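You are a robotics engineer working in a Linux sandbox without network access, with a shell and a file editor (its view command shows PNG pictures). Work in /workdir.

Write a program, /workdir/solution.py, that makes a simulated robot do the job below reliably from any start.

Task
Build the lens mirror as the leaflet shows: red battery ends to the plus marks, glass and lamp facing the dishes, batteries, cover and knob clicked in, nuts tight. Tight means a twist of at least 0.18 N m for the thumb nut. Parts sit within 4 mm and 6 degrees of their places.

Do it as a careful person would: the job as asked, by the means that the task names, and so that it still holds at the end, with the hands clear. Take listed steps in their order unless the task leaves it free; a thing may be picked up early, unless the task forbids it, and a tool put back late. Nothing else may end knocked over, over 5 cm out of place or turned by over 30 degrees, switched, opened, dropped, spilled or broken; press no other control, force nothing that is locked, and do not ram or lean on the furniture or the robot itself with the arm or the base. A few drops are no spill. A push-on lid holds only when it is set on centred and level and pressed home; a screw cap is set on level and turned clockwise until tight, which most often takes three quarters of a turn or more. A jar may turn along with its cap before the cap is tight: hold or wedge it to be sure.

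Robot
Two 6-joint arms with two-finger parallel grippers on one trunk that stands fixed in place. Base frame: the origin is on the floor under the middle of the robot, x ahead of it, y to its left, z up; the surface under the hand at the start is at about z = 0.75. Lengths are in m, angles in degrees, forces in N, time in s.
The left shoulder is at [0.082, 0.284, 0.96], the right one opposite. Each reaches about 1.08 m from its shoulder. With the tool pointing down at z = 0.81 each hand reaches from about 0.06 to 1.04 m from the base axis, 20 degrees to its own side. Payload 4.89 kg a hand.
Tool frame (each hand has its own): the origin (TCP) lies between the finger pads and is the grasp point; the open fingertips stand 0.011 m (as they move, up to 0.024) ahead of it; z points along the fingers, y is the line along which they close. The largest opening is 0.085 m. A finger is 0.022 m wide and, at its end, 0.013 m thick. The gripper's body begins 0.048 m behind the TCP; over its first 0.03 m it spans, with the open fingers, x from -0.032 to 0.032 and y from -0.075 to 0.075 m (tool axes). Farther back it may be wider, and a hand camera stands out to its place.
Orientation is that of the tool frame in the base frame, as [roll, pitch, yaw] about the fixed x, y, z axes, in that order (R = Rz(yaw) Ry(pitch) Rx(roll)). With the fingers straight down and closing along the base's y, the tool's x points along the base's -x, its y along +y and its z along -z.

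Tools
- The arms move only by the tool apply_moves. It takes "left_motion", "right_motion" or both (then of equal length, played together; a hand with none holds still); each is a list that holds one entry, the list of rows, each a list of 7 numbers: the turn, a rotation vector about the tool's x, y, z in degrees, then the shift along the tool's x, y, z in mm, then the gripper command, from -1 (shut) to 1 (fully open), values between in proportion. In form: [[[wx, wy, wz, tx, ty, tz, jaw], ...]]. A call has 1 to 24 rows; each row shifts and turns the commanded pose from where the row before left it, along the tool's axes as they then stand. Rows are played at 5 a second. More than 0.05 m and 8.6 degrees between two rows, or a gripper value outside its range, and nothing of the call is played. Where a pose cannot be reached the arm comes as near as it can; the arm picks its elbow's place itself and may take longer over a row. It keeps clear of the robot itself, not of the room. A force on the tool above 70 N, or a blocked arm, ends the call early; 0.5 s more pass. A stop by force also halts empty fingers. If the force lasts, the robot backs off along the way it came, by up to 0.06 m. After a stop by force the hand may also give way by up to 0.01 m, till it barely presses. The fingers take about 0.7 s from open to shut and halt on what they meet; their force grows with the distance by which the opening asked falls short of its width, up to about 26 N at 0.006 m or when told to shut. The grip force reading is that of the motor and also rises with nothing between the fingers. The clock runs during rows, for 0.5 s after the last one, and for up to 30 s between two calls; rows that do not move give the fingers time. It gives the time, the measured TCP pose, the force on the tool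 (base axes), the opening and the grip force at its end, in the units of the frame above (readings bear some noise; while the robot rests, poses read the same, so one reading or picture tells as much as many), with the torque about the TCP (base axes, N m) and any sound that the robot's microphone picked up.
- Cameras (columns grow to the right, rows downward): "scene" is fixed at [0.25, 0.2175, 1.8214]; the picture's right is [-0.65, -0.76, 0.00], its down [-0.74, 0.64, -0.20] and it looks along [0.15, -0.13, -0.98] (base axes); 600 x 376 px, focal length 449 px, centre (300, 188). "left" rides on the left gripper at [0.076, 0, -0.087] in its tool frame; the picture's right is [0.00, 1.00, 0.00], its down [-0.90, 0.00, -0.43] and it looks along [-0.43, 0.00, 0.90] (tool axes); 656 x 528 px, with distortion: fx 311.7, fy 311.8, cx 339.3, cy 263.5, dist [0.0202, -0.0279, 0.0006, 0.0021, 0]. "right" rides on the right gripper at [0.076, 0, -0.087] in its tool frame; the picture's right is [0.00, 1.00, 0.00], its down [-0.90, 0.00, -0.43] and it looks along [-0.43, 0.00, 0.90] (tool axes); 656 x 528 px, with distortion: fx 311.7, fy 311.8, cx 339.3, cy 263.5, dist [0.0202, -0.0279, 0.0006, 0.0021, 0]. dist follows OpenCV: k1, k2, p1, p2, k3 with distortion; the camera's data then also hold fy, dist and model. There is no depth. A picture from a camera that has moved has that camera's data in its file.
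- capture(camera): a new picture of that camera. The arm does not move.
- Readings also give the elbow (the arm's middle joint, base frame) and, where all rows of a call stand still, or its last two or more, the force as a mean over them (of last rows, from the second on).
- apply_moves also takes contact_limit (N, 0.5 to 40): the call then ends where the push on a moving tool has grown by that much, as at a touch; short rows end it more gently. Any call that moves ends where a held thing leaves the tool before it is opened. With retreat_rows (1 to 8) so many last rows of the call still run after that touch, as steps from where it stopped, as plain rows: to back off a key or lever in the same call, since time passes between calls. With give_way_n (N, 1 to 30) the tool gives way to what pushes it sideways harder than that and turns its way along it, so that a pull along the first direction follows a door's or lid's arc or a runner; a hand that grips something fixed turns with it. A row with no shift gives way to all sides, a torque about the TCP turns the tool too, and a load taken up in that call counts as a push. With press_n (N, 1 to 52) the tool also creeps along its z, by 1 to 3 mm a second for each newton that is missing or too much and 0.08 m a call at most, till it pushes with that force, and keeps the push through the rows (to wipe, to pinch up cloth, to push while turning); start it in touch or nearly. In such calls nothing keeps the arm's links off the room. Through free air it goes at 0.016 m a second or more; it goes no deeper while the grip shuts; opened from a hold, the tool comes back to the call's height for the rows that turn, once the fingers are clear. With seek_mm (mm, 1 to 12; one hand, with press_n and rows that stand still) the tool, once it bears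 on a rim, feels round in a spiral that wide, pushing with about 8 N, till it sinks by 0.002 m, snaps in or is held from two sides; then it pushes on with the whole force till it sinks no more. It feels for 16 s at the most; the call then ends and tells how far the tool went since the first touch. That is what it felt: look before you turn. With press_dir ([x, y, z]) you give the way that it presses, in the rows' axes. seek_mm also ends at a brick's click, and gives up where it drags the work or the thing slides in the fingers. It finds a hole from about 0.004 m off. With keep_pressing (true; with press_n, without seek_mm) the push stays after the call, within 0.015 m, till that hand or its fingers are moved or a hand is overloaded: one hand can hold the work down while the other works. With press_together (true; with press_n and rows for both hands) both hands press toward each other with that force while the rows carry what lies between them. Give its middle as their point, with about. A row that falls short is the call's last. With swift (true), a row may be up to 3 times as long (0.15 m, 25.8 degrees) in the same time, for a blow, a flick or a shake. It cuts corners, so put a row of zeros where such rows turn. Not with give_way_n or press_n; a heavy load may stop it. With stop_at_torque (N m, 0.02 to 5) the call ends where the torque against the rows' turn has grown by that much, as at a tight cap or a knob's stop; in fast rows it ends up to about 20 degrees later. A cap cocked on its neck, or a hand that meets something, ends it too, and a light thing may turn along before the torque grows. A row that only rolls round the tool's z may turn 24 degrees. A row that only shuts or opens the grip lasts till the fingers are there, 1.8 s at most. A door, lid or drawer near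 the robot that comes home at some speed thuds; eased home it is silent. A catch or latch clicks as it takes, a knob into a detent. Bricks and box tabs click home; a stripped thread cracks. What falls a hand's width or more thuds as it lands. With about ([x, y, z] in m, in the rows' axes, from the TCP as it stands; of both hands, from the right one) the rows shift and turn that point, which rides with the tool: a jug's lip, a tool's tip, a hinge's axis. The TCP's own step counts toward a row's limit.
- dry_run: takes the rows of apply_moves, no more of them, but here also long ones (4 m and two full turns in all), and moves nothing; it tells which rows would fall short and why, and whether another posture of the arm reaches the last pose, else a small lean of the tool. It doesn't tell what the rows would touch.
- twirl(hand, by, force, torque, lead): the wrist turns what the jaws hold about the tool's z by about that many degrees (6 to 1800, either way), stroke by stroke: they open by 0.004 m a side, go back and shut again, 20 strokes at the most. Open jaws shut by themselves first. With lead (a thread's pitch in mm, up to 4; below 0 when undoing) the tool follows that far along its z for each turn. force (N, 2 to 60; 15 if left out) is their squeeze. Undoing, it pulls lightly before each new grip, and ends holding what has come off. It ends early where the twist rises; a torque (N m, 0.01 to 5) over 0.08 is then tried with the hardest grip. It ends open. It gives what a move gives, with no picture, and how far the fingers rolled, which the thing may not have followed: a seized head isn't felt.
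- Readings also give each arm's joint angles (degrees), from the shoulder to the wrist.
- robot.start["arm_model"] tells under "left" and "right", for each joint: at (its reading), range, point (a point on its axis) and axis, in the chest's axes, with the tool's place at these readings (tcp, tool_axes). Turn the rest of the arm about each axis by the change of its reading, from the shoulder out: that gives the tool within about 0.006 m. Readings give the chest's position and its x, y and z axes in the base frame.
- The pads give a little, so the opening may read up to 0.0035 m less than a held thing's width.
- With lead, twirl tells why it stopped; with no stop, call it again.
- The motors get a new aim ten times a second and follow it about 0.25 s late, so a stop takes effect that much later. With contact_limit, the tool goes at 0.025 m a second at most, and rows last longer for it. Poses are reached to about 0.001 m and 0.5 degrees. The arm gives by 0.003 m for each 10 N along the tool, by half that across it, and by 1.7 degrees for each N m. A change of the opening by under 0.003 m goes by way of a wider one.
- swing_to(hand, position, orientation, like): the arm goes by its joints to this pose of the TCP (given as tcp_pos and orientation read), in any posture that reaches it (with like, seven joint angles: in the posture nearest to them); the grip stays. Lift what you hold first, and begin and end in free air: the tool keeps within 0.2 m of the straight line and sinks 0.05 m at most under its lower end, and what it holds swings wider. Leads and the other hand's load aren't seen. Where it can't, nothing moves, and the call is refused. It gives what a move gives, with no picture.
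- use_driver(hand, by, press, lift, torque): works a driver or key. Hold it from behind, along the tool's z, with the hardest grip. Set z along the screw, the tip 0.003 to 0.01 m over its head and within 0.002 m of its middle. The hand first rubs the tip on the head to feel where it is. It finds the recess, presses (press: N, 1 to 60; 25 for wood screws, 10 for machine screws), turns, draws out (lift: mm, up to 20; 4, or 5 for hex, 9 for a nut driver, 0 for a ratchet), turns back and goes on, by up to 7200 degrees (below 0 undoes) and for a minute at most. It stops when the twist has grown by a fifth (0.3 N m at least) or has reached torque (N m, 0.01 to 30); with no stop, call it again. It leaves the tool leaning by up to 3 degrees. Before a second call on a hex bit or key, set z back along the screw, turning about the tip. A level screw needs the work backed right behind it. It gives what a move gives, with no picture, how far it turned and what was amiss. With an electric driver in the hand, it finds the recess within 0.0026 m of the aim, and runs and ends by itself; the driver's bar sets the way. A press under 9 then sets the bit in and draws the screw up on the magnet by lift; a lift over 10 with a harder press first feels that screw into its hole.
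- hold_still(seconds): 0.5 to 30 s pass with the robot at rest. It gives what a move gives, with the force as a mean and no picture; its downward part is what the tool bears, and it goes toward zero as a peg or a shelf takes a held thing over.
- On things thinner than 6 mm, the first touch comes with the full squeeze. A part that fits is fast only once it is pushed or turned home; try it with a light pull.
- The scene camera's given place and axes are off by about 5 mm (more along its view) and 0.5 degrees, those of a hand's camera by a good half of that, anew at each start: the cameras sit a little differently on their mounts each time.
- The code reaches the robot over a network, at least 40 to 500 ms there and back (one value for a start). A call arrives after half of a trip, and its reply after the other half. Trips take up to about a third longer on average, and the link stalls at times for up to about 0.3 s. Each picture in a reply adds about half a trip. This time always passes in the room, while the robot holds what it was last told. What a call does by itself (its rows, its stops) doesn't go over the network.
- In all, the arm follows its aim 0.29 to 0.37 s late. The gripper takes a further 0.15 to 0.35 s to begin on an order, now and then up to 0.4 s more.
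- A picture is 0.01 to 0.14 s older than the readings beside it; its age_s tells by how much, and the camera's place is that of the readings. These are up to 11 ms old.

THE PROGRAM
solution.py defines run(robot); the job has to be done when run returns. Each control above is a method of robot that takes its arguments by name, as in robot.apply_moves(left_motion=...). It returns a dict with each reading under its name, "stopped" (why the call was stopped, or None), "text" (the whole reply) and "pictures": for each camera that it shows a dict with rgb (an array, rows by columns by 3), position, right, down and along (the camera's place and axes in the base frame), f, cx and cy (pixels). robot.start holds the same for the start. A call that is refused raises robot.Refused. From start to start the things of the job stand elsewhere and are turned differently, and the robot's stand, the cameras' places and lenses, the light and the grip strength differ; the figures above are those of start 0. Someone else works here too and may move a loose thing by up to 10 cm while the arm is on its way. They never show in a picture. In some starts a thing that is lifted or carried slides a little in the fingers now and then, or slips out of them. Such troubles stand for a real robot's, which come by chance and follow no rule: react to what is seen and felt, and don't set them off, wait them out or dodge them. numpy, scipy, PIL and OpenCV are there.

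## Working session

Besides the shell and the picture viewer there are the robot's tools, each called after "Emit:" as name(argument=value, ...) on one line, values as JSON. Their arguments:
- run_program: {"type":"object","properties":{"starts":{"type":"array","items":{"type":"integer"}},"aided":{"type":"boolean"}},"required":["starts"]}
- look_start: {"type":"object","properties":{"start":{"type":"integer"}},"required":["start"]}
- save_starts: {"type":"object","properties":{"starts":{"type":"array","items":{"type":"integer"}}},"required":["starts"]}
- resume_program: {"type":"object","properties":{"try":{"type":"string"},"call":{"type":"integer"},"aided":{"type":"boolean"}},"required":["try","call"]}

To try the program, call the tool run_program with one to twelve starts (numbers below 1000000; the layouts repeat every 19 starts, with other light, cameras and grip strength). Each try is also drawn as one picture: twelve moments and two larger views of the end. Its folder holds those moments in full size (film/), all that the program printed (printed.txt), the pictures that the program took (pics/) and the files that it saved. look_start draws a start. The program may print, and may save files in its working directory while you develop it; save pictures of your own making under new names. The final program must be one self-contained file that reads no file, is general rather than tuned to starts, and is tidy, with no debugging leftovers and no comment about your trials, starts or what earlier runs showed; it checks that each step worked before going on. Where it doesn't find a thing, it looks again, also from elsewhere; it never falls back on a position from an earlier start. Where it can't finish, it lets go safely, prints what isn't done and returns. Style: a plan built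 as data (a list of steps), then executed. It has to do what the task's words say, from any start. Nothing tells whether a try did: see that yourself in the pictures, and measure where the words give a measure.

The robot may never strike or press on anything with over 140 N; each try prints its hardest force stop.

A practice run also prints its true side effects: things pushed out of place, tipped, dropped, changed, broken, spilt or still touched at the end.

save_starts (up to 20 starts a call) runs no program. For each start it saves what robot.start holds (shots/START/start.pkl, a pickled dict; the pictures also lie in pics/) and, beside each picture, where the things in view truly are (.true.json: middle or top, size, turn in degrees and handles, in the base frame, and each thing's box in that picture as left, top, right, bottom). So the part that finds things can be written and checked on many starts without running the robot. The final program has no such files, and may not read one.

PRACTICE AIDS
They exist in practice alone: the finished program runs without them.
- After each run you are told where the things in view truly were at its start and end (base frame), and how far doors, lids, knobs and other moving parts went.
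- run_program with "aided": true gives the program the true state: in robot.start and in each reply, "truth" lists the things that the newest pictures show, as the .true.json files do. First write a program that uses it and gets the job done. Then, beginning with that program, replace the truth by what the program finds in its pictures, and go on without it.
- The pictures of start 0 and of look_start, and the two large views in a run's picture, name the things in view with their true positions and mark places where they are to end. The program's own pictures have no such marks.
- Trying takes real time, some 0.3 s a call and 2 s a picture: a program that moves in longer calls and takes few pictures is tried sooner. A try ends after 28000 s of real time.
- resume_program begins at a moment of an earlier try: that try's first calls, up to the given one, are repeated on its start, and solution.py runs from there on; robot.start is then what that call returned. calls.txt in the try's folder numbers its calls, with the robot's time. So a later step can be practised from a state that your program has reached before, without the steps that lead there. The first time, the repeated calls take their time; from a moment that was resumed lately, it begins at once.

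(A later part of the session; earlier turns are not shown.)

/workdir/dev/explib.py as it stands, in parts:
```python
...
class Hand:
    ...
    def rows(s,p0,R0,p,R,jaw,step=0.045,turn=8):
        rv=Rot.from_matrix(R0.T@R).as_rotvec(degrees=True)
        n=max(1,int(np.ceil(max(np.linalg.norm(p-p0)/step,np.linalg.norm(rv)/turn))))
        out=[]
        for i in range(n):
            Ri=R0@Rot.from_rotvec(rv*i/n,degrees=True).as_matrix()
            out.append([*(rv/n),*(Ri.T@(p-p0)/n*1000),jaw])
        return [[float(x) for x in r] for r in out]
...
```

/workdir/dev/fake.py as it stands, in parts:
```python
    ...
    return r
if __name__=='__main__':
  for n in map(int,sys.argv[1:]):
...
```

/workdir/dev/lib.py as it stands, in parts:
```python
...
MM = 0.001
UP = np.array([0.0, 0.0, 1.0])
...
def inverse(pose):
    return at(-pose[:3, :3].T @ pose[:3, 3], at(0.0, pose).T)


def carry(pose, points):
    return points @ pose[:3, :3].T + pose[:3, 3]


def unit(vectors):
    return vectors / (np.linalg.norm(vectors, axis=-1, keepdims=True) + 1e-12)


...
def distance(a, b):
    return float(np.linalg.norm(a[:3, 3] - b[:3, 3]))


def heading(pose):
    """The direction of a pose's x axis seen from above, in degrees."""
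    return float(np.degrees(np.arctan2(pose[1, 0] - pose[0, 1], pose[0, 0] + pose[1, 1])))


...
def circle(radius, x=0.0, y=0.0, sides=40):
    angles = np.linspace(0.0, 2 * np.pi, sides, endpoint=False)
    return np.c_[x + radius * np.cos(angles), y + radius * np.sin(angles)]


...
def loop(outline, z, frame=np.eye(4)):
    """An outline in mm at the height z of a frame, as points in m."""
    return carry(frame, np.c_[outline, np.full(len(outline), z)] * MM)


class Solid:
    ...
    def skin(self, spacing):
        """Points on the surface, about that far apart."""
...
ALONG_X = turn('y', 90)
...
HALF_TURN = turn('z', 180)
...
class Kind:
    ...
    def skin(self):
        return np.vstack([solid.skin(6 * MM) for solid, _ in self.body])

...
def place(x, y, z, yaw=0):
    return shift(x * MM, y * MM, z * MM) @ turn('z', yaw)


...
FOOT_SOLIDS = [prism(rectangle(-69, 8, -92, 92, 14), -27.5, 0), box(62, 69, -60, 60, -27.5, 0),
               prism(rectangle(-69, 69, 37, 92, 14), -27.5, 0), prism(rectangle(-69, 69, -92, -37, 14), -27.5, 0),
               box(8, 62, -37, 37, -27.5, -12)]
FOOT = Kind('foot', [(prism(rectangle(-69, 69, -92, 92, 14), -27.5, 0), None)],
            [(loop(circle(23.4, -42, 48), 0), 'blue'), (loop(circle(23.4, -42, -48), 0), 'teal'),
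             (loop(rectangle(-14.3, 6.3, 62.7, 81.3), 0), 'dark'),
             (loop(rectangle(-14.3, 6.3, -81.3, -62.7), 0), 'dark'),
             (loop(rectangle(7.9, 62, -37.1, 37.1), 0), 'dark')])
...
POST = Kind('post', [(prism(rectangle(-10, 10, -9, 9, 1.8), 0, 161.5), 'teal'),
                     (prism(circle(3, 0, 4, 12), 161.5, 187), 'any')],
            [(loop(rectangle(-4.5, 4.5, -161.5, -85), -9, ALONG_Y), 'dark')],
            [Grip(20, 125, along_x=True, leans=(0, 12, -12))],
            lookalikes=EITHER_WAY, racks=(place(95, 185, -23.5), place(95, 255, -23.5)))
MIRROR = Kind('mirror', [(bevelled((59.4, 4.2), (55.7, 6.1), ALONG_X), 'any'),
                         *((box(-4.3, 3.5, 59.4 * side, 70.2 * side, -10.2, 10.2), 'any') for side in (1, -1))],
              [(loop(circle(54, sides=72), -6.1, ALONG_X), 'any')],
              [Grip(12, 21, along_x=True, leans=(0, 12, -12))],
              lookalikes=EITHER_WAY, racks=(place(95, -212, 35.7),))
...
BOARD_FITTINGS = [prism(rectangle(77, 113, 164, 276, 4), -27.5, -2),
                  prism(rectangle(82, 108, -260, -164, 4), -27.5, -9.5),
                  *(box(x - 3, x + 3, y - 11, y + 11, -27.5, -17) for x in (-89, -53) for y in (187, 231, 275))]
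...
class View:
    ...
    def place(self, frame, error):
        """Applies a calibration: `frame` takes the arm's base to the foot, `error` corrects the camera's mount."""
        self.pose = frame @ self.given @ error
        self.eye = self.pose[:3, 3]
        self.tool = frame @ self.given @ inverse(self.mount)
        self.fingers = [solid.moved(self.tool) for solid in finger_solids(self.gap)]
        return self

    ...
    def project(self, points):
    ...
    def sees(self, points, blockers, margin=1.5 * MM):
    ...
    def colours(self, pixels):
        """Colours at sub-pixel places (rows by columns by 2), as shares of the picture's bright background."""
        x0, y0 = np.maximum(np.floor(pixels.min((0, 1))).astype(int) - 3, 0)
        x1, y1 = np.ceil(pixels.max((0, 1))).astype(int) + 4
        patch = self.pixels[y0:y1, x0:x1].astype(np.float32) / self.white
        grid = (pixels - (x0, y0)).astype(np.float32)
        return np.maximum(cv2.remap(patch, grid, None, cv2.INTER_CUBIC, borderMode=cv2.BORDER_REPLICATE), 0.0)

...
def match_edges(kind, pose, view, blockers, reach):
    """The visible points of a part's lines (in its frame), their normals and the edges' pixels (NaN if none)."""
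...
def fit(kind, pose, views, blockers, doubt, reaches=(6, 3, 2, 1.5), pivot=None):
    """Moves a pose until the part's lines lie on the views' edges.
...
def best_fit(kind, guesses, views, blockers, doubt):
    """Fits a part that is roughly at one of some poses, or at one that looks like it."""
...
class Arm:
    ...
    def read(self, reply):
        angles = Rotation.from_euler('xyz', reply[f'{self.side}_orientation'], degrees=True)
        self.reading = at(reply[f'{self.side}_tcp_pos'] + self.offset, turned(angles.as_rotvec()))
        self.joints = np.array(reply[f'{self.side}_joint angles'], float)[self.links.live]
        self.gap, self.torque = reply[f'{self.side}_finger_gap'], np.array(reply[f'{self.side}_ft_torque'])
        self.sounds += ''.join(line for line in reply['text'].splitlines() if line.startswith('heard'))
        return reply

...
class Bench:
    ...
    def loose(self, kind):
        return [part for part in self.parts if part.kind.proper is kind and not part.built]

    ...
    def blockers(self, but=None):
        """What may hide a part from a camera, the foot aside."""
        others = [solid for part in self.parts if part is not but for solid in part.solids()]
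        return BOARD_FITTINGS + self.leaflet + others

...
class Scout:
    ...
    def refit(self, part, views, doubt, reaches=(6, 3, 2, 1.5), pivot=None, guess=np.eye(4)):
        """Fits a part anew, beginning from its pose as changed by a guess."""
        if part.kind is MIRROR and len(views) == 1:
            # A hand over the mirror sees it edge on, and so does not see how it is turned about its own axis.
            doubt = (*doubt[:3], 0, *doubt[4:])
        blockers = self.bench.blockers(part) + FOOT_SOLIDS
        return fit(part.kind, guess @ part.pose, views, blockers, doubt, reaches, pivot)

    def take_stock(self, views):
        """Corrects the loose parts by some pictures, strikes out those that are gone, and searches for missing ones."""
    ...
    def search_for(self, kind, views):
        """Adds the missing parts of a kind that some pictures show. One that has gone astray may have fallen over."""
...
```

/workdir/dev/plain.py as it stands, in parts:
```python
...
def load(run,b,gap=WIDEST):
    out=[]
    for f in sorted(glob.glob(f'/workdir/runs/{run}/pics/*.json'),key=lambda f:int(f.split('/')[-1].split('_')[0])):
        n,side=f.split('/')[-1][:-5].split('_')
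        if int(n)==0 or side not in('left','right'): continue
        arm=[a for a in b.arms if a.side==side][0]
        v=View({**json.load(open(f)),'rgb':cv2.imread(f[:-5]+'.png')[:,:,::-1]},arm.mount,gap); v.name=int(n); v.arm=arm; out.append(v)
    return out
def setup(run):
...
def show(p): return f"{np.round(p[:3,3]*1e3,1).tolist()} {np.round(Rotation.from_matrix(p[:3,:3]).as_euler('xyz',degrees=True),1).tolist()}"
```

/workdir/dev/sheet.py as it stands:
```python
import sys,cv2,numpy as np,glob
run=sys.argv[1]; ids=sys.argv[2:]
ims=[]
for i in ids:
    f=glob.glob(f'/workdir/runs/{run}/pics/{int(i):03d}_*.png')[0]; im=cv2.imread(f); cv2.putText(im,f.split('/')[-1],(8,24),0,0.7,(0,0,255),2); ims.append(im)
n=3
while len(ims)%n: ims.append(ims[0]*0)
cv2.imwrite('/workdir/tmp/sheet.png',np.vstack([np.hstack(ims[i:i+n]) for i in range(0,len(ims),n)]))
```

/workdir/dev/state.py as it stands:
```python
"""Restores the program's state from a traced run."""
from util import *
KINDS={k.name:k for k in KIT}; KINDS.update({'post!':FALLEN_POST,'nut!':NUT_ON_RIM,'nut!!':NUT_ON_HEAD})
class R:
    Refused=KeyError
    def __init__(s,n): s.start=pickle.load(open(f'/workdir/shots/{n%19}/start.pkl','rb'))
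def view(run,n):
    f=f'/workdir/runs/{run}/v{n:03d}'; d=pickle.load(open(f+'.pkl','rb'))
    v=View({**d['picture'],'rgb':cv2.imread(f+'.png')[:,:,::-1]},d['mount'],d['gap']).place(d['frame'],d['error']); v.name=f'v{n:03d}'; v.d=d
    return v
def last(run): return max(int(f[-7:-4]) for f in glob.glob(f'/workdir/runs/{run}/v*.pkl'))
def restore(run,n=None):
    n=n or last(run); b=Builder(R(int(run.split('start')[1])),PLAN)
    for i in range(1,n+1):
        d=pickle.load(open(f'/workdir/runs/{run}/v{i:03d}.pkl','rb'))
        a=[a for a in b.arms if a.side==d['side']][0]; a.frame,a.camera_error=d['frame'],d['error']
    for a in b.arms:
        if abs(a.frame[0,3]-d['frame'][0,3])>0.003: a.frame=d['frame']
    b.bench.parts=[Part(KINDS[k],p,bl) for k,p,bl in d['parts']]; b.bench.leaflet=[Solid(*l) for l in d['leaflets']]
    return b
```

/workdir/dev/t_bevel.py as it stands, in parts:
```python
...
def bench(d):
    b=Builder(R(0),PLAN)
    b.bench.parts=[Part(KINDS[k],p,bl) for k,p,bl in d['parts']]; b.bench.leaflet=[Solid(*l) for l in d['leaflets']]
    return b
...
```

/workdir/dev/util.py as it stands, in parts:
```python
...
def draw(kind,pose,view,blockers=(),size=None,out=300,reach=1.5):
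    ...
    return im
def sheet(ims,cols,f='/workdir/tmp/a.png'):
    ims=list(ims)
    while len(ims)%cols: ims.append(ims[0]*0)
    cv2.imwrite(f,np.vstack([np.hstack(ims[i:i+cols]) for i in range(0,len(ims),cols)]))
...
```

```bash
cd /workdir/dev; cat > t75b.py <<'E'
from plain import *
b,first,V=setup('022_start75')
b.take_stock(first)
m=b.bench.loose(MIRROR)[0]; print(show(m.pose))
ims=[]
for ids in ([194,198,201],):
    vs=[V[i] for i in ids]
    f=b.refit(m,vs,(2,2,1,2,2,2),(4,2.5,1.5)); print(ids,round(f.share,2),f.seen,f.matched,show(f.pose))
for k in b.bench.parts: print(k.kind.name,show(k.pose))
print(show(V[602].tool))
E
python t75b.py; cd ..; python dev/sheet.py 022_start75 181 184 190 194 198 201 206 592 595
```

```text
[95.1, -212.1, 35.8] [0.4, 0.3, 0.0]
[194, 198, 201] 0.0 [0 0 0] [0 0 0] [95.1, -212.1, 35.8] [0.4, 0.3, 0.0]
post [94.9, 184.7, -24.2] [-0.1, 0.0, 0.2]
post [94.9, 255.0, -24.1] [0.1, 0.1, 0.3]
mirror [95.1, -212.1, 35.8] [0.4, 0.3, 0.0]
lamp bar [115.1, -22.1, -21.0] [-0.0, 1.1, 167.9]
blue dish [-114.9, 31.9, -19.3] [-0.7, -1.8, -1.3]
green dish [-129.5, 167.1, -21.4] [-2.0, -12.5, 5.1]
battery [58.6, 113.6, -20.3] [-0.0, -0.6, 5.7]
battery [-2.4, 285.3, -20.5] [0.0, -0.3, -42.9]
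battery [70.6, 361.9, -26.0] [0.0, 0.0, -170.9]
knob [154.2, -226.1, -25.8] [-3.1, 0.0, 0.0]
nut [220.0, 59.2, -26.1] [0.0, 1.4, -1.3]
nut [-126.6, 312.2, -25.2] [-6.4, -6.1, 0.5]
cover [168.3, 224.6, -29.1] [3.2, -2.2, 132.3]
[90.6, -209.6, 127.8] [-179.2, -0.4, -91.0]
```

View /workdir/tmp/sheet.png

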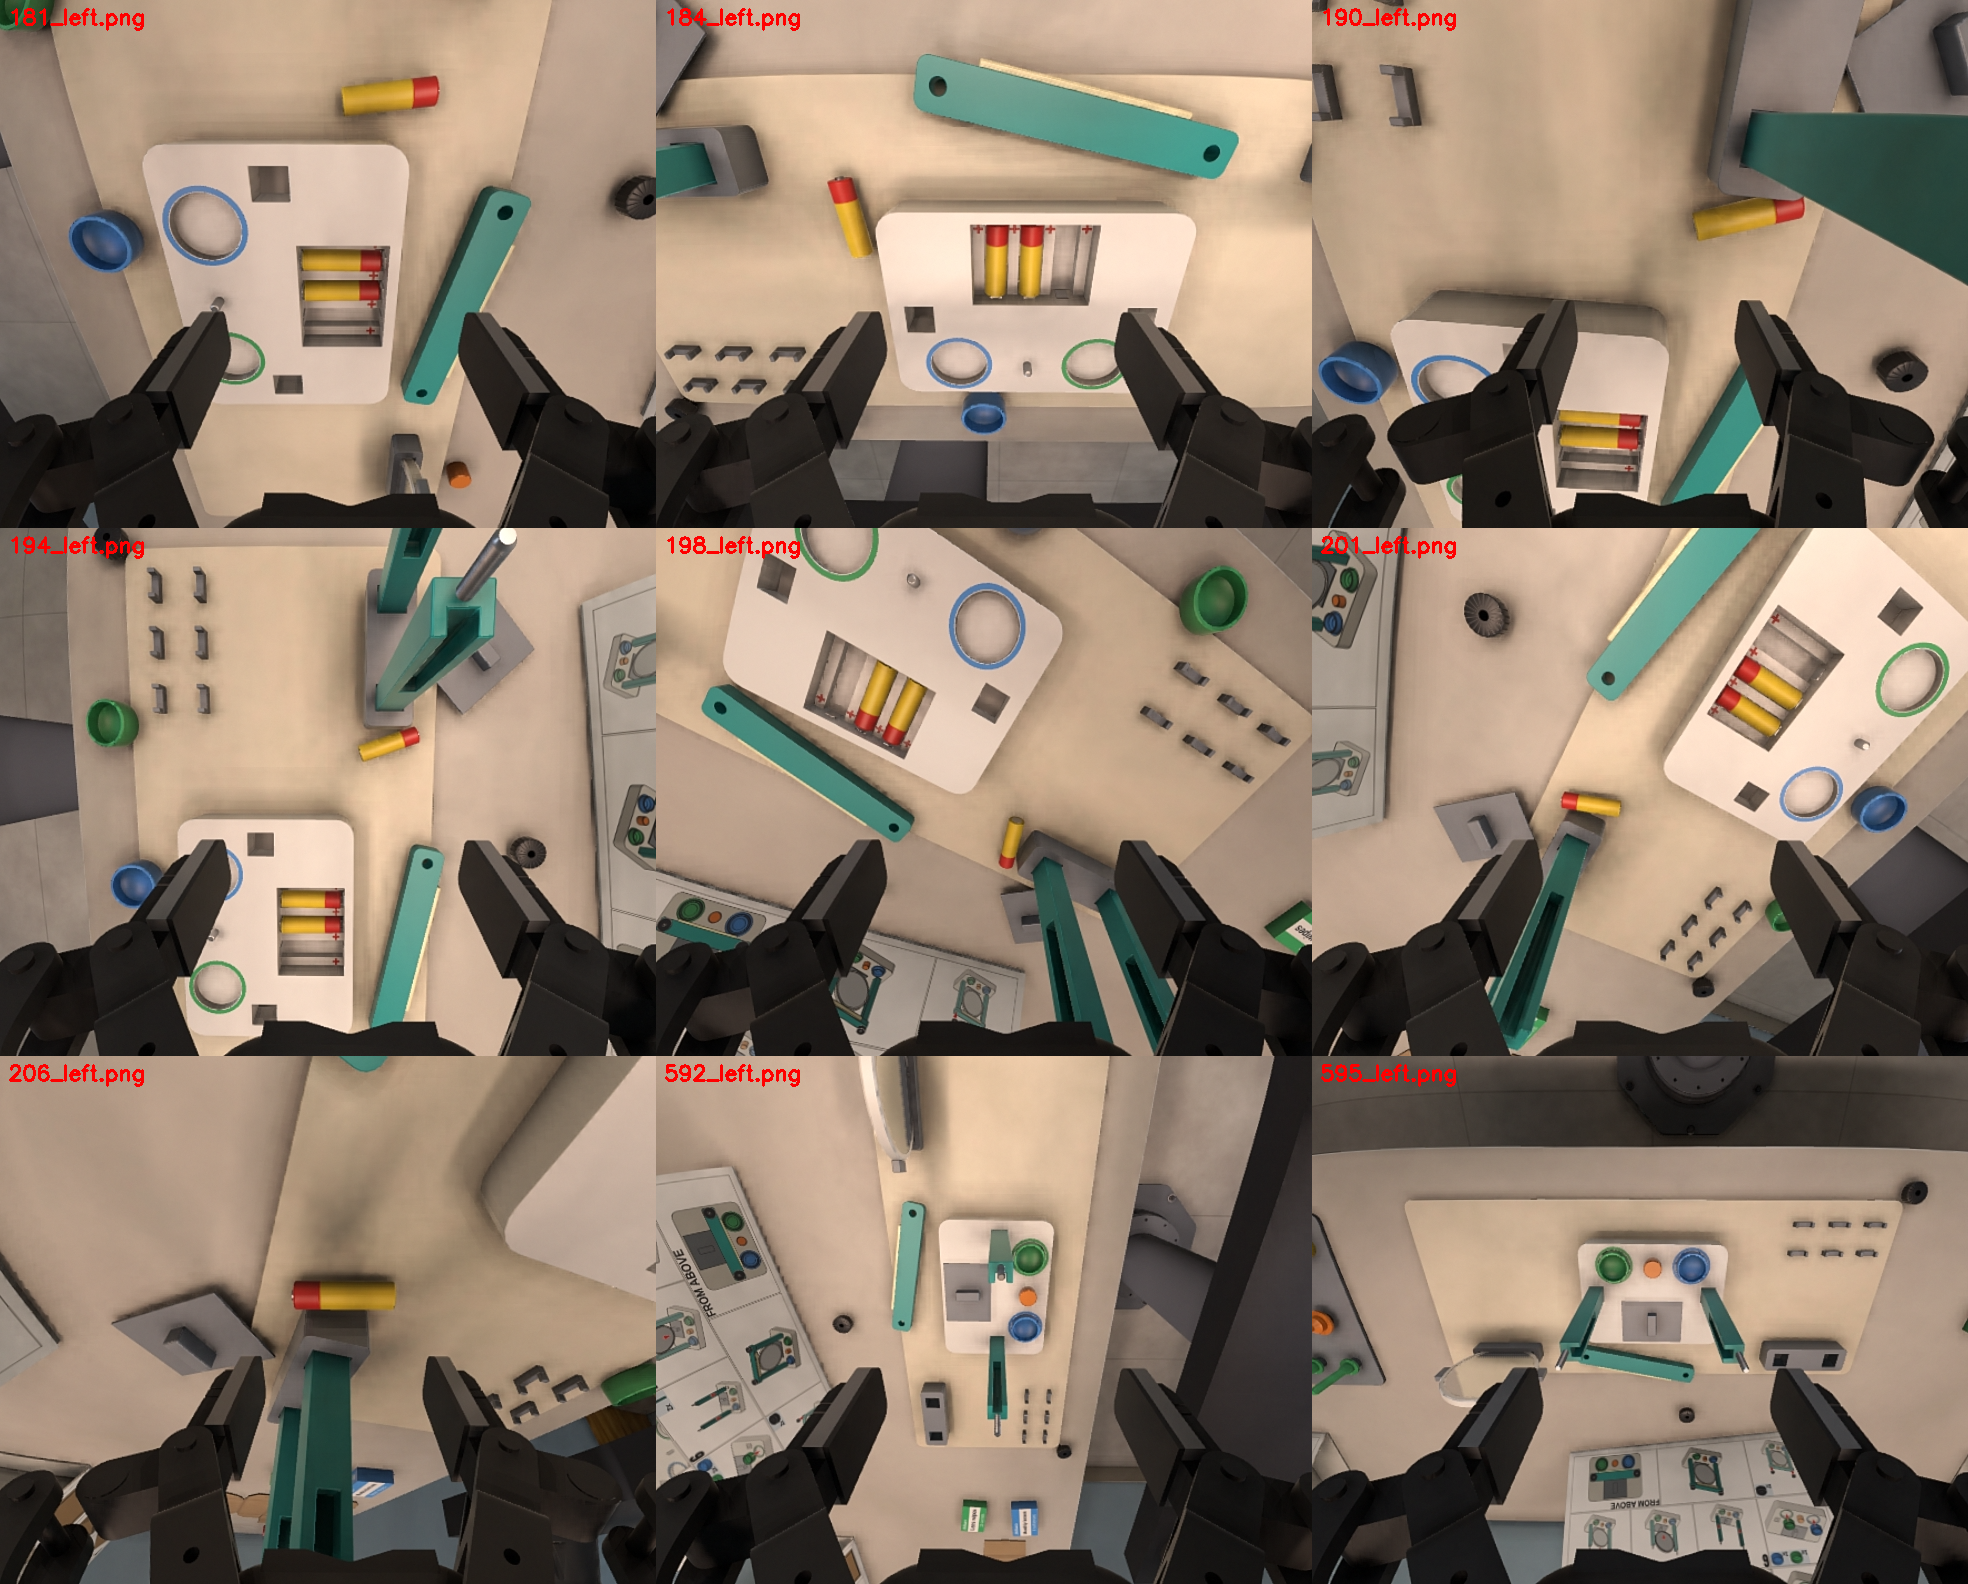

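```bash
cd /workdir/dev; cat > t_drift.py <<'E'
from state import *
for run in sorted(glob.glob('/workdir/runs/02[01]_*')):
    run=run.split('/')[-1]; first={}; worst={}
    tr=open(f'/workdir/runs/{run}/trace.txt').read()
    n=int([l for l in tr.split('STOCK')[0].split('\n') if 'pic v' in l][-1].split('pic v')[1][:3])
    for i in range(n+1,last(run)+1):
        d=pickle.load(open(f'/workdir/runs/{run}/v{i:03d}.pkl','rb')); s=d['side']
        first.setdefault(s,d['frame']); ch=d['frame']@inverse(first[s])
        p=np.array([0.095,0.22*(1 if s=='left' else -1),0.03]); e=np.linalg.norm(carry(ch,p)-p)*1e3
        if e>worst.get(s,(0,))[0]: worst[s]=(round(e,1),round(heading(ch),2),round(np.linalg.norm(ch[:3,3])*1e3,1),d['step'])
    print(run,worst)
E
python t_drift.py
cat > t75c.py <<'E'
from plain import *
b,first,V=setup('022_start75')
ims=[]
for i in (264,271,357,363,376,388,391,602,633,640):
    v=V[i]; v.gap=0.012 if i in(264,271,633,640) else 0.038 if i in (357,363,376) else 0.085; v.place(v.arm.frame,v.arm.camera_error)
    f=fit(FOOT,np.eye(4),[v],BOARD_FITTINGS,(0.7,0.7,0.1,0,0,0.3),(4,2.5,1.5)); print(i,round(f.share,2),f.matched,show(f.pose)); ims.append(draw(FOOT,f.pose,v,out=450))
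sheet(ims,4)
E
python t75c.py
```

```text
020_start43 {'right': (np.float64(0.6), 0.05, np.float64(0.6), 'lamp bar'), 'left': (np.float64(1.3), 0.13, np.float64(0.8), 'left nut')}
020_start44 {'left': (np.float64(1.1), 0.05, np.float64(0.9), 'left battery'), 'right': (np.float64(0.7), -0.01, np.float64(0.6), 'right battery')}
020_start45 {'left': (np.float64(0.9), 0.06, np.float64(0.8), 'right battery'), 'right': (np.float64(0.5), -0.08, np.float64(0.3), 'blue dish')}
020_start46 {'left': (np.float64(0.9), 0.02, np.float64(0.8), 'right nut'), 'right': (np.float64(1.2), -0.03, np.float64(1.1), 'lamp bar')}
020_start47 {'right': (np.float64(0.6), 0.06, np.float64(0.5), 'dimmer knob'), 'left': (np.float64(0.7), -0.01, np.float64(0.8), 'left battery')}
020_start48 {'right': (np.float64(0.9), 0.12, np.float64(1.3), 'dimmer knob'), 'left': (np.float64(2.4), 0.3, np.float64(1.2), 'left nut')}
020_start49 {'left': (np.float64(0.5), 0.04, np.float64(0.4), 'right battery'), 'right': (np.float64(0.3), 0.03, np.float64(0.4), 'lamp bar')}
020_start50 {'left': (np.float64(0.7), -0.03, np.float64(0.6), 'middle battery'), 'right': (np.float64(1.6), -0.14, np.float64(1.0), 'blue dish')}
020_start51 {'left': (np.float64(0.6), -0.03, np.float64(0.5), 'mirror'), 'right': (np.float64(1.0), 0.06, np.float64(0.8), 'right battery')}
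020_start52 {'left': (np.float64(0.8), 0.07, np.float64(0.6), 'left nut'), 'right': (np.float64(0.3), -0.0, np.float64(0.3), 'lamp bar')}
020_start53 {'right': (np.float64(1.2), -0.16, np.float64(0.5), 'blue dish'), 'left': (np.float64(1.4), 0.18, np.float64(1.0), 'battery cover')}
020_start54 {'left': (np.float64(0.7), 0.11, np.float64(0.3), 'battery cover'), 'right': (np.float64(0.4), -0.07, np.float64(0.7), 'lamp bar')}
021_start55 {'left': (np.float64(0.7), 0.07, np.float64(0.6), 'right nut'), 'right': (np.float64(0.7), 0.1, np.float64(0.2), 'blue dish')}
021_start56 {'left': (np.float64(1.2), 0.11, np.float64(0.8), 'left nut'), 'right': (np.float64(0.5), -0.04, np.float64(0.5), 'dimmer knob')}
021_start57 {'left': (np.float64(0.5), 0.08, np.float64(0.2), 'battery cover'), 'right': (np.float64(0.3), -0.03, np.float64(0.2), 'dimmer knob')}
021_start58 {'left': (np.float64(1.1), 0.11, np.float64(0.7), 'battery cover'), 'right': (np.float64(1.3), 0.03, np.float64(1.4), 'left battery')}
021_start59 {'left': (np.float64(1.0), 0.07, np.float64(0.8), 'right battery'), 'right': (np.float64(0.5), -0.02, np.float64(0.4), 'green dish')}
021_start60 {'left': (np.float64(1.3), 0.12, np.float64(1.0), 'left nut'), 'right': (np.float64(0.9), -0.01, np.float64(0.8), 'dimmer knob')}
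021_start61 {'left': (np.float64(1.1), 0.13, np.float64(0.6), 'battery cover'), 'right': (np.float64(0.8), -0.12, np.float64(0.5), 'green dish')}
021_start62 {'right': (np.float64(0.9), -0.08, np.float64(0.5), 'green dish'), 'left': (np.float64(1.4), 0.08, np.float64(1.1), 'battery cover')}
021_start63 {'left': (np.float64(0.6), -0.01, np.float64(0.6), 'middle battery'), 'right': (np.float64(0.8), 0.08, np.float64(0.4), 'right battery')}
021_start64 {'left': (np.float64(0.5), 0.06, np.float64(0.3), 'right nut'), 'right': (np.float64(0.7), -0.12, np.float64(0.3), 'green dish')}
021_start65 {'left': (np.float64(0.7), 0.08, np.float64(0.5), 'middle battery'), 'right': (np.float64(0.7), -0.11, np.float64(0.3), 'lamp bar')}
021_start66 {'right': (np.float64(0.7), -0.13, np.float64(0.7), 'left nut'), 'left': (np.float64(0.5), -0.09, np.float64(0.5), 'right battery')}
264 0.92 [130] [-0.3, 0.0, 0.0] [-0.0, 0.0, -0.0]Traceback (most recent call last):
  File "/workdir/dev/t75c.py", line 6, in <module>
    f=fit(FOOT,np.eye(4),[v],BOARD_FITTINGS,(0.7,0.7,0.1,0,0,0.3),(4,2.5,1.5)); print(i,round(f.share,2),f.matched,show(f.pose)); ims.append(draw(FOOT,f.pose,v,out=450))
                                                                                                                                             ~~~~^^^^^^^^^^^^^^^^^^^^^^^
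  File "/workdir/dev/util.py", line 19, in draw
    cv2.putText(im,getattr(view,'name',''),(2,12),0,0.4,(0,255,255),1)
    ~~~~~~~~~~~^^^^^^^^^^^^^^^^^^^^^^^^^^^^^^^^^^^^^^^^^^^^^^^^^^^^^^^
cv2.error: OpenCV(4.12.0) :-1: error: (-5:Bad argument) in function 'putText'
> Overload resolution failed:
>  - Can't convert object to 'str' for 'text'
>  - Can't convert object to 'str' for 'text'
```

```bash
cd /workdir/dev; sed -i "s/cv2.putText(im,getattr(view,'name',''),/cv2.putText(im,str(getattr(view,'name','')),/" util.py; python t75c.py; sed -n 545,575p ../runs/022_start75/calls.txt | cut -c1-200
```

```text
264 0.92 [130] [-0.3, 0.0, 0.0] [-0.0, 0.0, -0.0]
271 0.96 [135] [-0.4, -0.0, 0.0] [-0.0, 0.0, -0.0]
357 0.7 [113] [0.1, -0.1, 0.0] [0.0, 0.0, 0.0]
363 0.87 [114] [0.3, -0.1, 0.0] [-0.0, 0.0, 0.0]
376 0.86 [138] [-1.7, 1.3, -0.0] [0.0, 0.0, -0.5]
388 0.69 [269] [-1.2, 1.1, 0.0] [0.0, 0.0, -0.5]
391 0.7 [273] [-1.4, 1.2, 0.0] [-0.0, 0.0, -0.4]
602 0.19 [22] [0.9, -0.0, -0.0] [0.0, 0.0, 0.0]
633 0.34 [92] [-0.9, 0.9, 0.0] [-0.0, 0.0, -0.3]
640 0.34 [103] [-1.1, 0.8, 0.0] [-0.0, 0.0, -0.3]
545 1050.7 s capture
546 1052.9 s apply_moves
547 1053.2 s dry_run
548 1057.6 s apply_moves
549 1057.9 s dry_run
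550 1062.8 s apply_moves
551 1062.9 s capture
552 1063.2 s dry_run
553 1065.8 s apply_moves
554 1067.7 s apply_moves
555 1067.8 s capture
556 1068.2 s dry_run
557 1072.5 s apply_moves
558 1072.6 s capture
559 1073.0 s dry_run
560 1077.3 s apply_moves
561 1077.4 s capture
562 1080.0 s apply_moves
563 1080.2 s dry_run
564 1083.5 s apply_moves
565 1083.7 s capture
566 1085.1 s apply_moves
567 1086.4 s apply_moves
568 1087.8 s apply_moves
569 1089.1 s apply_moves
570 1092.2 s apply_moves
571 1093.6 s apply_moves
572 1094.9 s apply_moves
573 1096.2 s apply_moves
574 1097.5 s apply_moves
575 1099.2 s apply_moves
```

```bash
cd /workdir/dev; cat > mk_faces.py <<'E'
"""Collects views of the mirror (in rack / in seat) with its fitted pose; glass is at -x."""
import state, plain
from util import *
out=[]
def add(run,where,pose,views,solids):
    pts=carry(pose,MIRROR.skin[::20])
    vs=[v for v in views if v.sees(pts,solids).mean()>0.5]
    if vs: out.append((run,where,pose,vs,solids))
for run in sorted(glob.glob('/workdir/runs/02[012]_*'))[int(sys.argv[1])::2]:
    run=run.split('/')[-1]
    if run.startswith('022'):
        b,first,V=plain.setup(run); b.search_for(POST,first); solids=b.bench.blockers()+FOOT_SOLIDS
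        f=best_fit(MIRROR,[MIRROR.racks[0]],first,solids,(4,4,3,3,3,3)); print(run,round(f.share,2),plain.show(f.pose),flush=True)
        add(run,'first',f.pose,first,solids)
        if run.endswith('75'): add(run,'again',f.pose,[V[i] for i in (606,609,612)],solids)
        continue
    tr=open(f'/workdir/runs/{run}/trace.txt').read()
    n=int([l for l in tr.split('STOCK')[0].split('\n') if 'pic v' in l][-1].split('pic v')[1][:3])
    N=state.last(run); V=[state.view(run,i) for i in range(1,N+1)]; C={}
    for v in V[n:]: C.setdefault(v.d['side'],(v.d['frame'],v.d['error']))
    for v in V[:n]: v.place(*C[v.d['side']])
    b=state.restore(run,n+1); m=b.bench.loose(MIRROR)[0]; solids=b.bench.blockers(m)+FOOT_SOLIDS
    add(run,'first',m.pose,V[:n],solids)
    add(run,'later',m.pose,[v for v in V[n:] if v.d['step'] not in('mirror','lamp bar','left nut','right nut') and v.d['held'] is None],solids)
    ms=[i for i,v in enumerate(V) if v.d['step']=='mirror']
    if ms and ms[-1]+1<N and V[ms[-1]+1].d['step']=='lamp bar':
        b=state.restore(run,ms[-1]+2); m=[p for p in b.bench.parts if p.kind is MIRROR][0]
        add(run,'seat',m.pose,V[ms[-1]-1:ms[-1]+1],b.bench.blockers(m)+FOOT_SOLIDS)
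        b=state.restore(run,N); m=[p for p in b.bench.parts if p.kind is MIRROR][0]
        add(run,'end',m.pose,V[-2:],b.bench.blockers(m)+FOOT_SOLIDS)
for o in out:
    for v in o[3]:
        v.__dict__.pop('arm',None); v.__dict__.pop('d',None)
pickle.dump(out,open(f'/workdir/tmp/faces{sys.argv[1]}.pkl','wb'))
E
(OMP_NUM_THREADS=1 python mk_faces.py 0 & OMP_NUM_THREADS=1 python mk_faces.py 1; wait); ls -la ../tmp/faces*
```

```text
022_start68 0.65 [94.7, -212.0, 36.7] [-0.1, 0.1, -0.0]
022_start67 0.75 [95.2, -212.0, 36.5] [0.1, -0.7, 0.1]
022_start70 0.77 [94.9, -211.8, 36.0] [0.3, -0.1, 0.1]
022_start69 0.76 [95.1, -212.1, 36.0] [0.6, 0.1, -0.1]
022_start72 0.75 [95.2, -211.8, 35.9] [0.3, 0.2, 0.2]
022_start71 0.8 [95.0, -212.0, 35.8] [0.3, 0.1, 0.1]
022_start74 0.79 [95.2, -211.8, 35.2] [0.6, 0.2, 0.0]
022_start73 0.74 [95.0, -212.0, 35.8] [0.7, -0.1, -0.1]
022_start75 0.69 [95.1, -212.1, 35.8] [0.4, 0.3, 0.0]
022_start76 0.73 [95.0, -211.8, 36.3] [-0.4, -0.3, -0.3]
022_start77 0.75 [95.1, -212.0, 35.6] [0.6, 0.3, -0.1]
022_start78 0.64 [94.8, -212.0, 36.5] [1.1, 0.0, 0.6]
-rw-r--r-- 1 agent agent 187441616 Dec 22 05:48 ../tmp/faces0.pkl
-rw-r--r-- 1 agent agent 176021267 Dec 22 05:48 ../tmp/faces1.pkl
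```

```bash
cd /workdir/dev; cat > t_face.py <<'E'
from util import *
D=sum((pickle.load(open(f'/workdir/tmp/faces{i}.pkl','rb')) for i in (0,1)),[])
def rect(v,pose,solids,n=120):
    side=np.sign(carry(inverse(pose),v.eye)[0]); g=np.linspace(-66,66,n)
    P=np.stack([np.full((n,n),6.1*side),*np.meshgrid(g,-g)],-1)*MM
    px=v.project(carry(pose,P)).astype(np.float32); im=cv2.remap(v.pixels,px,None,cv2.INTER_CUBIC)[:,:,::-1].copy()
    ang=np.degrees(np.arcsin(abs(unit(carry(inverse(pose),v.eye))[0])))
    cv2.putText(im,f"{'G' if side<0 else 'B'}{ang:.0f} {distance(v.pose,pose)*100:.0f}",(2,10),0,0.35,(0,0,255),1); return im,ang,side
if __name__=='__main__':
    rng=np.random.default_rng(0); rows=[]
    for where in ('first','later','seat','end'):
        for s in (-1,1):
            ims=[im for run,w,pose,vs,solids in D if w==where for v in vs for im,ang,side in [rect(v,pose,solids)] if ang>12 and side==s]
            print(where,s,len(ims)); ims=[ims[i] for i in rng.permutation(len(ims))[:16]]
            rows.append(np.hstack(ims+[np.zeros((120,120,3),np.uint8)]*(16-len(ims))))
    cv2.imwrite('/workdir/tmp/a.png',np.vstack(rows))
E
python t_face.py
```

```text
first -1 82
first 1 69
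later -1 40
later 1 5
seat -1 0
seat 1 23
end -1 13
end 1 11
```

View /workdir/tmp/a.png

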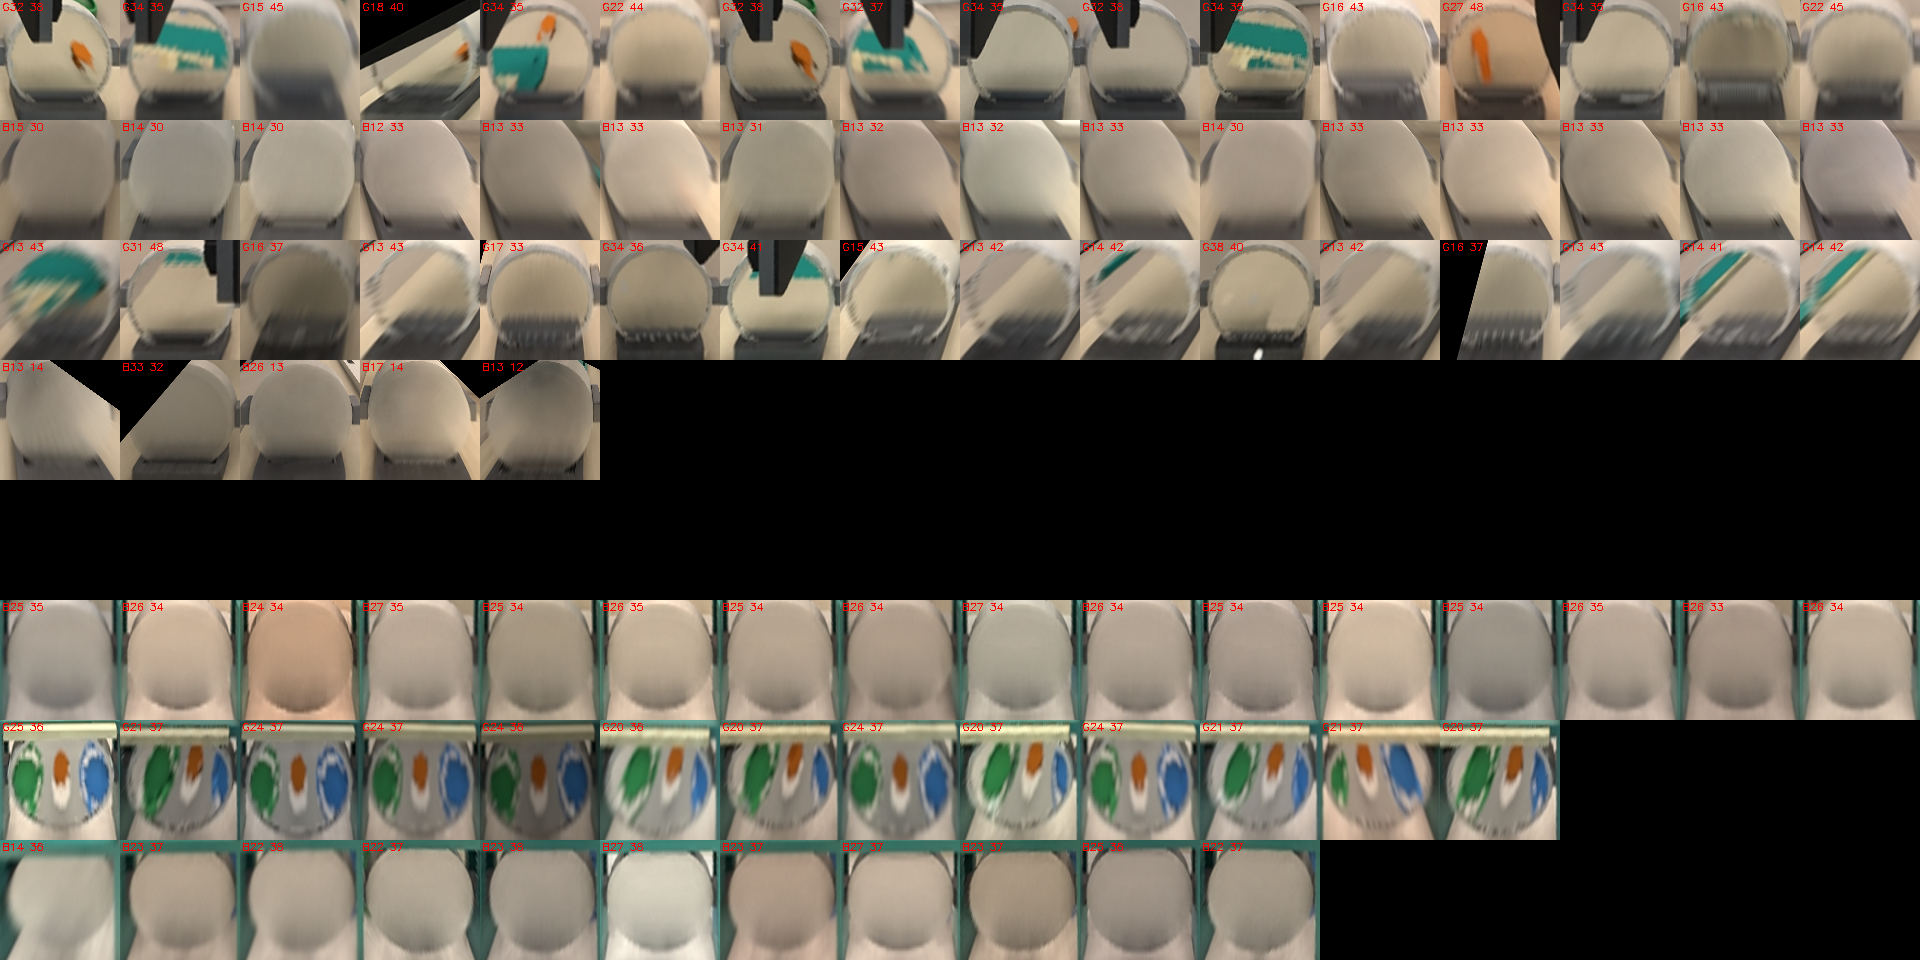

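```bash
cd /workdir/dev; cat > t_face2.py <<'E'
from util import *
D=sum((pickle.load(open(f'/workdir/tmp/faces{i}.pkl','rb')) for i in (0,1)),[])
rows=[]
for R,marg in ((42,2),(45,2),(48,3)):
  FACE=np.vstack([circle(r,sides=int(r)) for r in np.arange(R,2,-6)])
  rows=[]
  for run,w,pose,vs,solids in D:
    for v in vs:
        sight=unit(carry(inverse(pose),v.eye)); side=np.sign(sight[0])
        P=carry(pose,loop(FACE,6.1*side,ALONG_X)); s=v.sees(P,solids,marg*MM)
        if s.sum()<10: continue
        c=np.log(v.colours(v.project(P[s][None]))[0]+0.1)
        con=np.ptp(np.percentile(c,[2,98],axis=0),axis=0).max()
        dev=np.percentile(np.abs(c-np.median(c,0)).max(1),97)
        rows.append((w,side,np.degrees(np.arcsin(abs(sight[0]))),s.mean(),con,dev,run,v.name))
  print('R',R)
  for ws in (('first','later','again'),('seat','end')):
    for lo,hi in ((5,10),(10,18),(18,28),(28,90)):
        for side in (-1,1):
            x=np.array([r[4] for r in rows if r[0] in ws and r[1]==side and lo<=r[2]<hi and r[3]>0.7])
            if len(x): print('  ',ws[0],lo,hi,'G' if side<0 else 'B',len(x),np.round(np.percentile(x,[0,5,50,95,100]),2))
E
python t_face2.py
```

```text
R 42
   first 5 10 G 3 [0.55 0.57 0.69 0.74 0.74]
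   first 5 10 B 33 [0.17 0.19 0.37 0.69 0.73]
   first 10 18 G 63 [0.56 0.61 0.91 1.66 1.76]
   first 10 18 B 75 [0.25 0.29 0.44 0.58 0.66]
   first 18 28 G 22 [0.89 0.92 1.04 1.43 1.74]
   first 18 28 B 1 [0.72 0.72 0.72 0.72 0.72]
   first 28 90 G 41 [0.69 0.76 1.07 1.51 1.61]
   first 28 90 B 1 [0.59 0.59 0.59 0.59 0.59]
   seat 10 18 B 1 [0.21 0.21 0.21 0.21 0.21]
   seat 18 28 G 13 [1.52 1.54 1.64 1.81 1.88]
   seat 18 28 B 33 [0.2  0.21 0.26 0.29 0.3 ]
R 45
   first 5 10 G 3 [0.58 0.59 0.7  0.78 0.79]
   first 5 10 B 33 [0.19 0.22 0.41 0.76 0.79]
   first 10 18 G 63 [0.61 0.64 0.96 1.64 1.78]
   first 10 18 B 75 [0.35 0.4  0.53 0.67 0.74]
   first 18 28 G 22 [1.01 1.03 1.11 1.43 1.59]
   first 18 28 B 1 [0.85 0.85 0.85 0.85 0.85]
   first 28 90 G 42 [0.66 0.84 1.19 1.49 1.6 ]
   first 28 90 B 1 [0.77 0.77 0.77 0.77 0.77]
   seat 10 18 B 1 [0.22 0.22 0.22 0.22 0.22]
   seat 18 28 G 13 [1.47 1.53 1.68 1.81 1.9 ]
   seat 18 28 B 33 [0.21 0.23 0.27 0.31 0.32]
R 48
   first 5 10 G 3 [0.6  0.61 0.7  0.81 0.82]
   first 5 10 B 33 [0.2  0.26 0.45 0.82 0.86]
   first 10 18 G 61 [0.62 0.69 0.99 1.63 1.74]
   first 10 18 B 75 [0.44 0.46 0.61 0.74 0.77]
   first 18 28 G 21 [1.04 1.05 1.12 1.33 1.41]
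   first 18 28 B 1 [0.88 0.88 0.88 0.88 0.88]
   first 28 90 G 41 [0.71 0.94 1.22 1.48 1.62]
   first 28 90 B 1 [0.85 0.85 0.85 0.85 0.85]
   seat 10 18 B 1 [0.22 0.22 0.22 0.22 0.22]
   seat 18 28 G 13 [1.38 1.42 1.63 1.8  1.88]
   seat 18 28 B 33 [0.22 0.25 0.29 0.34 0.35]
```

```bash
cd /workdir/dev; cat > t_face3.py <<'E'
from util import *
D=sum((pickle.load(open(f'/workdir/tmp/faces{i}.pkl','rb')) for i in (0,1)),[])
for R,marg,step,pc in ((44,2,6,97),(44,2,4,98),(42,2,4,98),(47,3,4,98),(42,2,8,97)):
  g=np.arange(-48,49,4.); G=np.stack(np.meshgrid(g,g),-1).reshape(-1,2); G=G[np.linalg.norm(G,axis=1)<R]
  rows=[]
  for run,w,pose,vs,solids in D:
    for v in vs:
        sight=unit(carry(inverse(pose),v.eye)); side=np.sign(sight[0])
        P=carry(pose,loop(G,6.1*side,ALONG_X)); s=v.sees(P,solids,marg*MM)
        if s.sum()<10: continue
        c=np.log(v.colours(v.project(np.stack([P[s],P[s]+step*MM*UP])))+0.1)
        con=np.percentile(np.abs(c[1]-c[0]).max(1),pc)
        rows.append((w,side,np.degrees(np.arcsin(abs(sight[0]))),s.mean(),con,0,run,v.name))
  print('R',R,step)
  for ws in (('first','later','again'),('seat','end')):
    for lo,hi in ((10,18),(18,28),(28,90)):
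        for side in (-1,1):
            x=np.array([r[4] for r in rows if r[0] in ws and r[1]==side and lo<=r[2]<hi and r[3]>0.7])
            if len(x): print('  ',ws[0],lo,hi,'G' if side<0 else 'B',len(x),np.round(np.percentile(x,[0,5,50,95,100]),2))
# ring evidence
rows=[]
for run,w,pose,vs,solids in D:
    for v in vs:
        sight=unit(carry(inverse(pose),v.eye)); side=np.sign(sight[0]); p=pose if side<0 else pose@HALF_TURN
        s,n,e=match_edges(MIRROR,p,v,solids,1.5); ring=np.abs(np.linalg.norm(s[:,1:],axis=1)-0.054)<0.0003; ring&=np.abs(s[:,0]+0.0061)<1e-5
        ok=np.abs(((v.project(carry(p,s))-e)*n).sum(1))<0.9
        if ring.sum()>30: rows.append((w,side,np.degrees(np.arcsin(abs(sight[0]))),1,ok[ring].mean()))
print('ring')
for ws in (('first','later','again'),('seat','end')):
    for lo,hi in ((3,10),(10,18),(18,28),(28,90)):
        for side in (-1,1):
            x=np.array([r[4] for r in rows if r[0] in ws and r[1]==side and lo<=r[2]<hi and r[3]>0.7])
            if len(x): print('  ',ws[0],lo,hi,'G' if side<0 else 'B',len(x),np.round(np.percentile(x,[0,5,50,95,100]),2))
E
python t_face3.py
```

```text
R 44 6
   first 10 18 G 63 [0.15 0.17 0.27 0.98 1.49]
   first 10 18 B 75 [0.05 0.07 0.11 0.15 0.17]
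   first 18 28 G 22 [0.16 0.22 0.3  0.45 1.45]
   first 18 28 B 1 [0.17 0.17 0.17 0.17 0.17]
   first 28 90 G 42 [0.23 0.29 0.46 1.03 1.15]
   first 28 90 B 1 [0.14 0.14 0.14 0.14 0.14]
   seat 10 18 B 1 [0.04 0.04 0.04 0.04 0.04]
   seat 18 28 G 13 [0.56 0.59 0.69 0.81 0.81]
   seat 18 28 B 33 [0.04 0.04 0.05 0.06 0.07]
R 44 4
   first 10 18 G 63 [0.11 0.12 0.21 0.83 1.49]
   first 10 18 B 75 [0.07 0.08 0.11 0.14 0.16]
   first 18 28 G 22 [0.13 0.15 0.22 0.41 1.53]
   first 18 28 B 1 [0.15 0.15 0.15 0.15 0.15]
   first 28 90 G 42 [0.19 0.22 0.37 0.88 0.93]
   first 28 90 B 1 [0.11 0.11 0.11 0.11 0.11]
   seat 10 18 B 1 [0.03 0.03 0.03 0.03 0.03]
   seat 18 28 G 13 [0.43 0.43 0.53 0.64 0.64]
   seat 18 28 B 33 [0.03 0.03 0.04 0.05 0.06]
R 42 4
   first 10 18 G 63 [0.11 0.12 0.2  0.84 1.51]
   first 10 18 B 75 [0.05 0.07 0.09 0.12 0.15]
   first 18 28 G 22 [0.13 0.15 0.22 0.42 1.54]
   first 18 28 B 1 [0.13 0.13 0.13 0.13 0.13]
   first 28 90 G 42 [0.18 0.21 0.36 0.89 0.94]
   first 28 90 B 1 [0.11 0.11 0.11 0.11 0.11]
   seat 10 18 B 1 [0.03 0.03 0.03 0.03 0.03]
   seat 18 28 G 13 [0.43 0.43 0.54 0.64 0.66]
   seat 18 28 B 33 [0.03 0.03 0.04 0.05 0.05]
R 47 4
   first 10 18 G 61 [0.11 0.12 0.2  0.82 0.93]
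   first 10 18 B 75 [0.09 0.1  0.12 0.15 0.16]
   first 18 28 G 21 [0.15 0.15 0.21 0.36 0.39]
   first 18 28 B 1 [0.2 0.2 0.2 0.2 0.2]
   first 28 90 G 41 [0.21 0.24 0.37 0.84 0.91]
   first 28 90 B 1 [0.26 0.26 0.26 0.26 0.26]
   seat 10 18 B 1 [0.03 0.03 0.03 0.03 0.03]
   seat 18 28 G 13 [0.41 0.42 0.52 0.62 0.65]
   seat 18 28 B 33 [0.03 0.03 0.04 0.05 0.07]
R 42 8
   first 10 18 G 63 [0.19 0.21 0.34 1.18 1.49]
   first 10 18 B 75 [0.06 0.08 0.12 0.18 0.21]
   first 18 28 G 22 [0.2  0.28 0.39 0.65 1.52]
   first 18 28 B 1 [0.21 0.21 0.21 0.21 0.21]
   first 28 90 G 42 [0.25 0.36 0.54 1.17 1.32]
   first 28 90 B 1 [0.17 0.17 0.17 0.17 0.17]
   seat 10 18 B 1 [0.05 0.05 0.05 0.05 0.05]
   seat 18 28 G 13 [0.75 0.75 0.88 0.98 1.02]
   seat 18 28 B 33 [0.05 0.06 0.07 0.08 0.08]
ring
   first 3 10 G 14 [0.34 0.46 0.84 0.94 0.96]
   first 3 10 B 36 [0.1  0.13 0.28 0.42 0.44]
   first 10 18 G 64 [0.21 0.3  0.55 0.8  0.91]
   first 10 18 B 75 [0.1  0.12 0.19 0.23 0.25]
   first 18 28 G 22 [0.27 0.39 0.63 0.77 0.82]
   first 18 28 B 1 [0.04 0.04 0.04 0.04 0.04]
   first 28 90 G 54 [0.29 0.43 0.71 0.89 0.9 ]
   first 28 90 B 1 [0.06 0.06 0.06 0.06 0.06]
   seat 10 18 B 1 [0.55 0.55 0.55 0.55 0.55]
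   seat 18 28 G 13 [0.35 0.37 0.49 0.79 0.8 ]
   seat 18 28 B 33 [0.   0.02 0.29 0.4  0.57]
```

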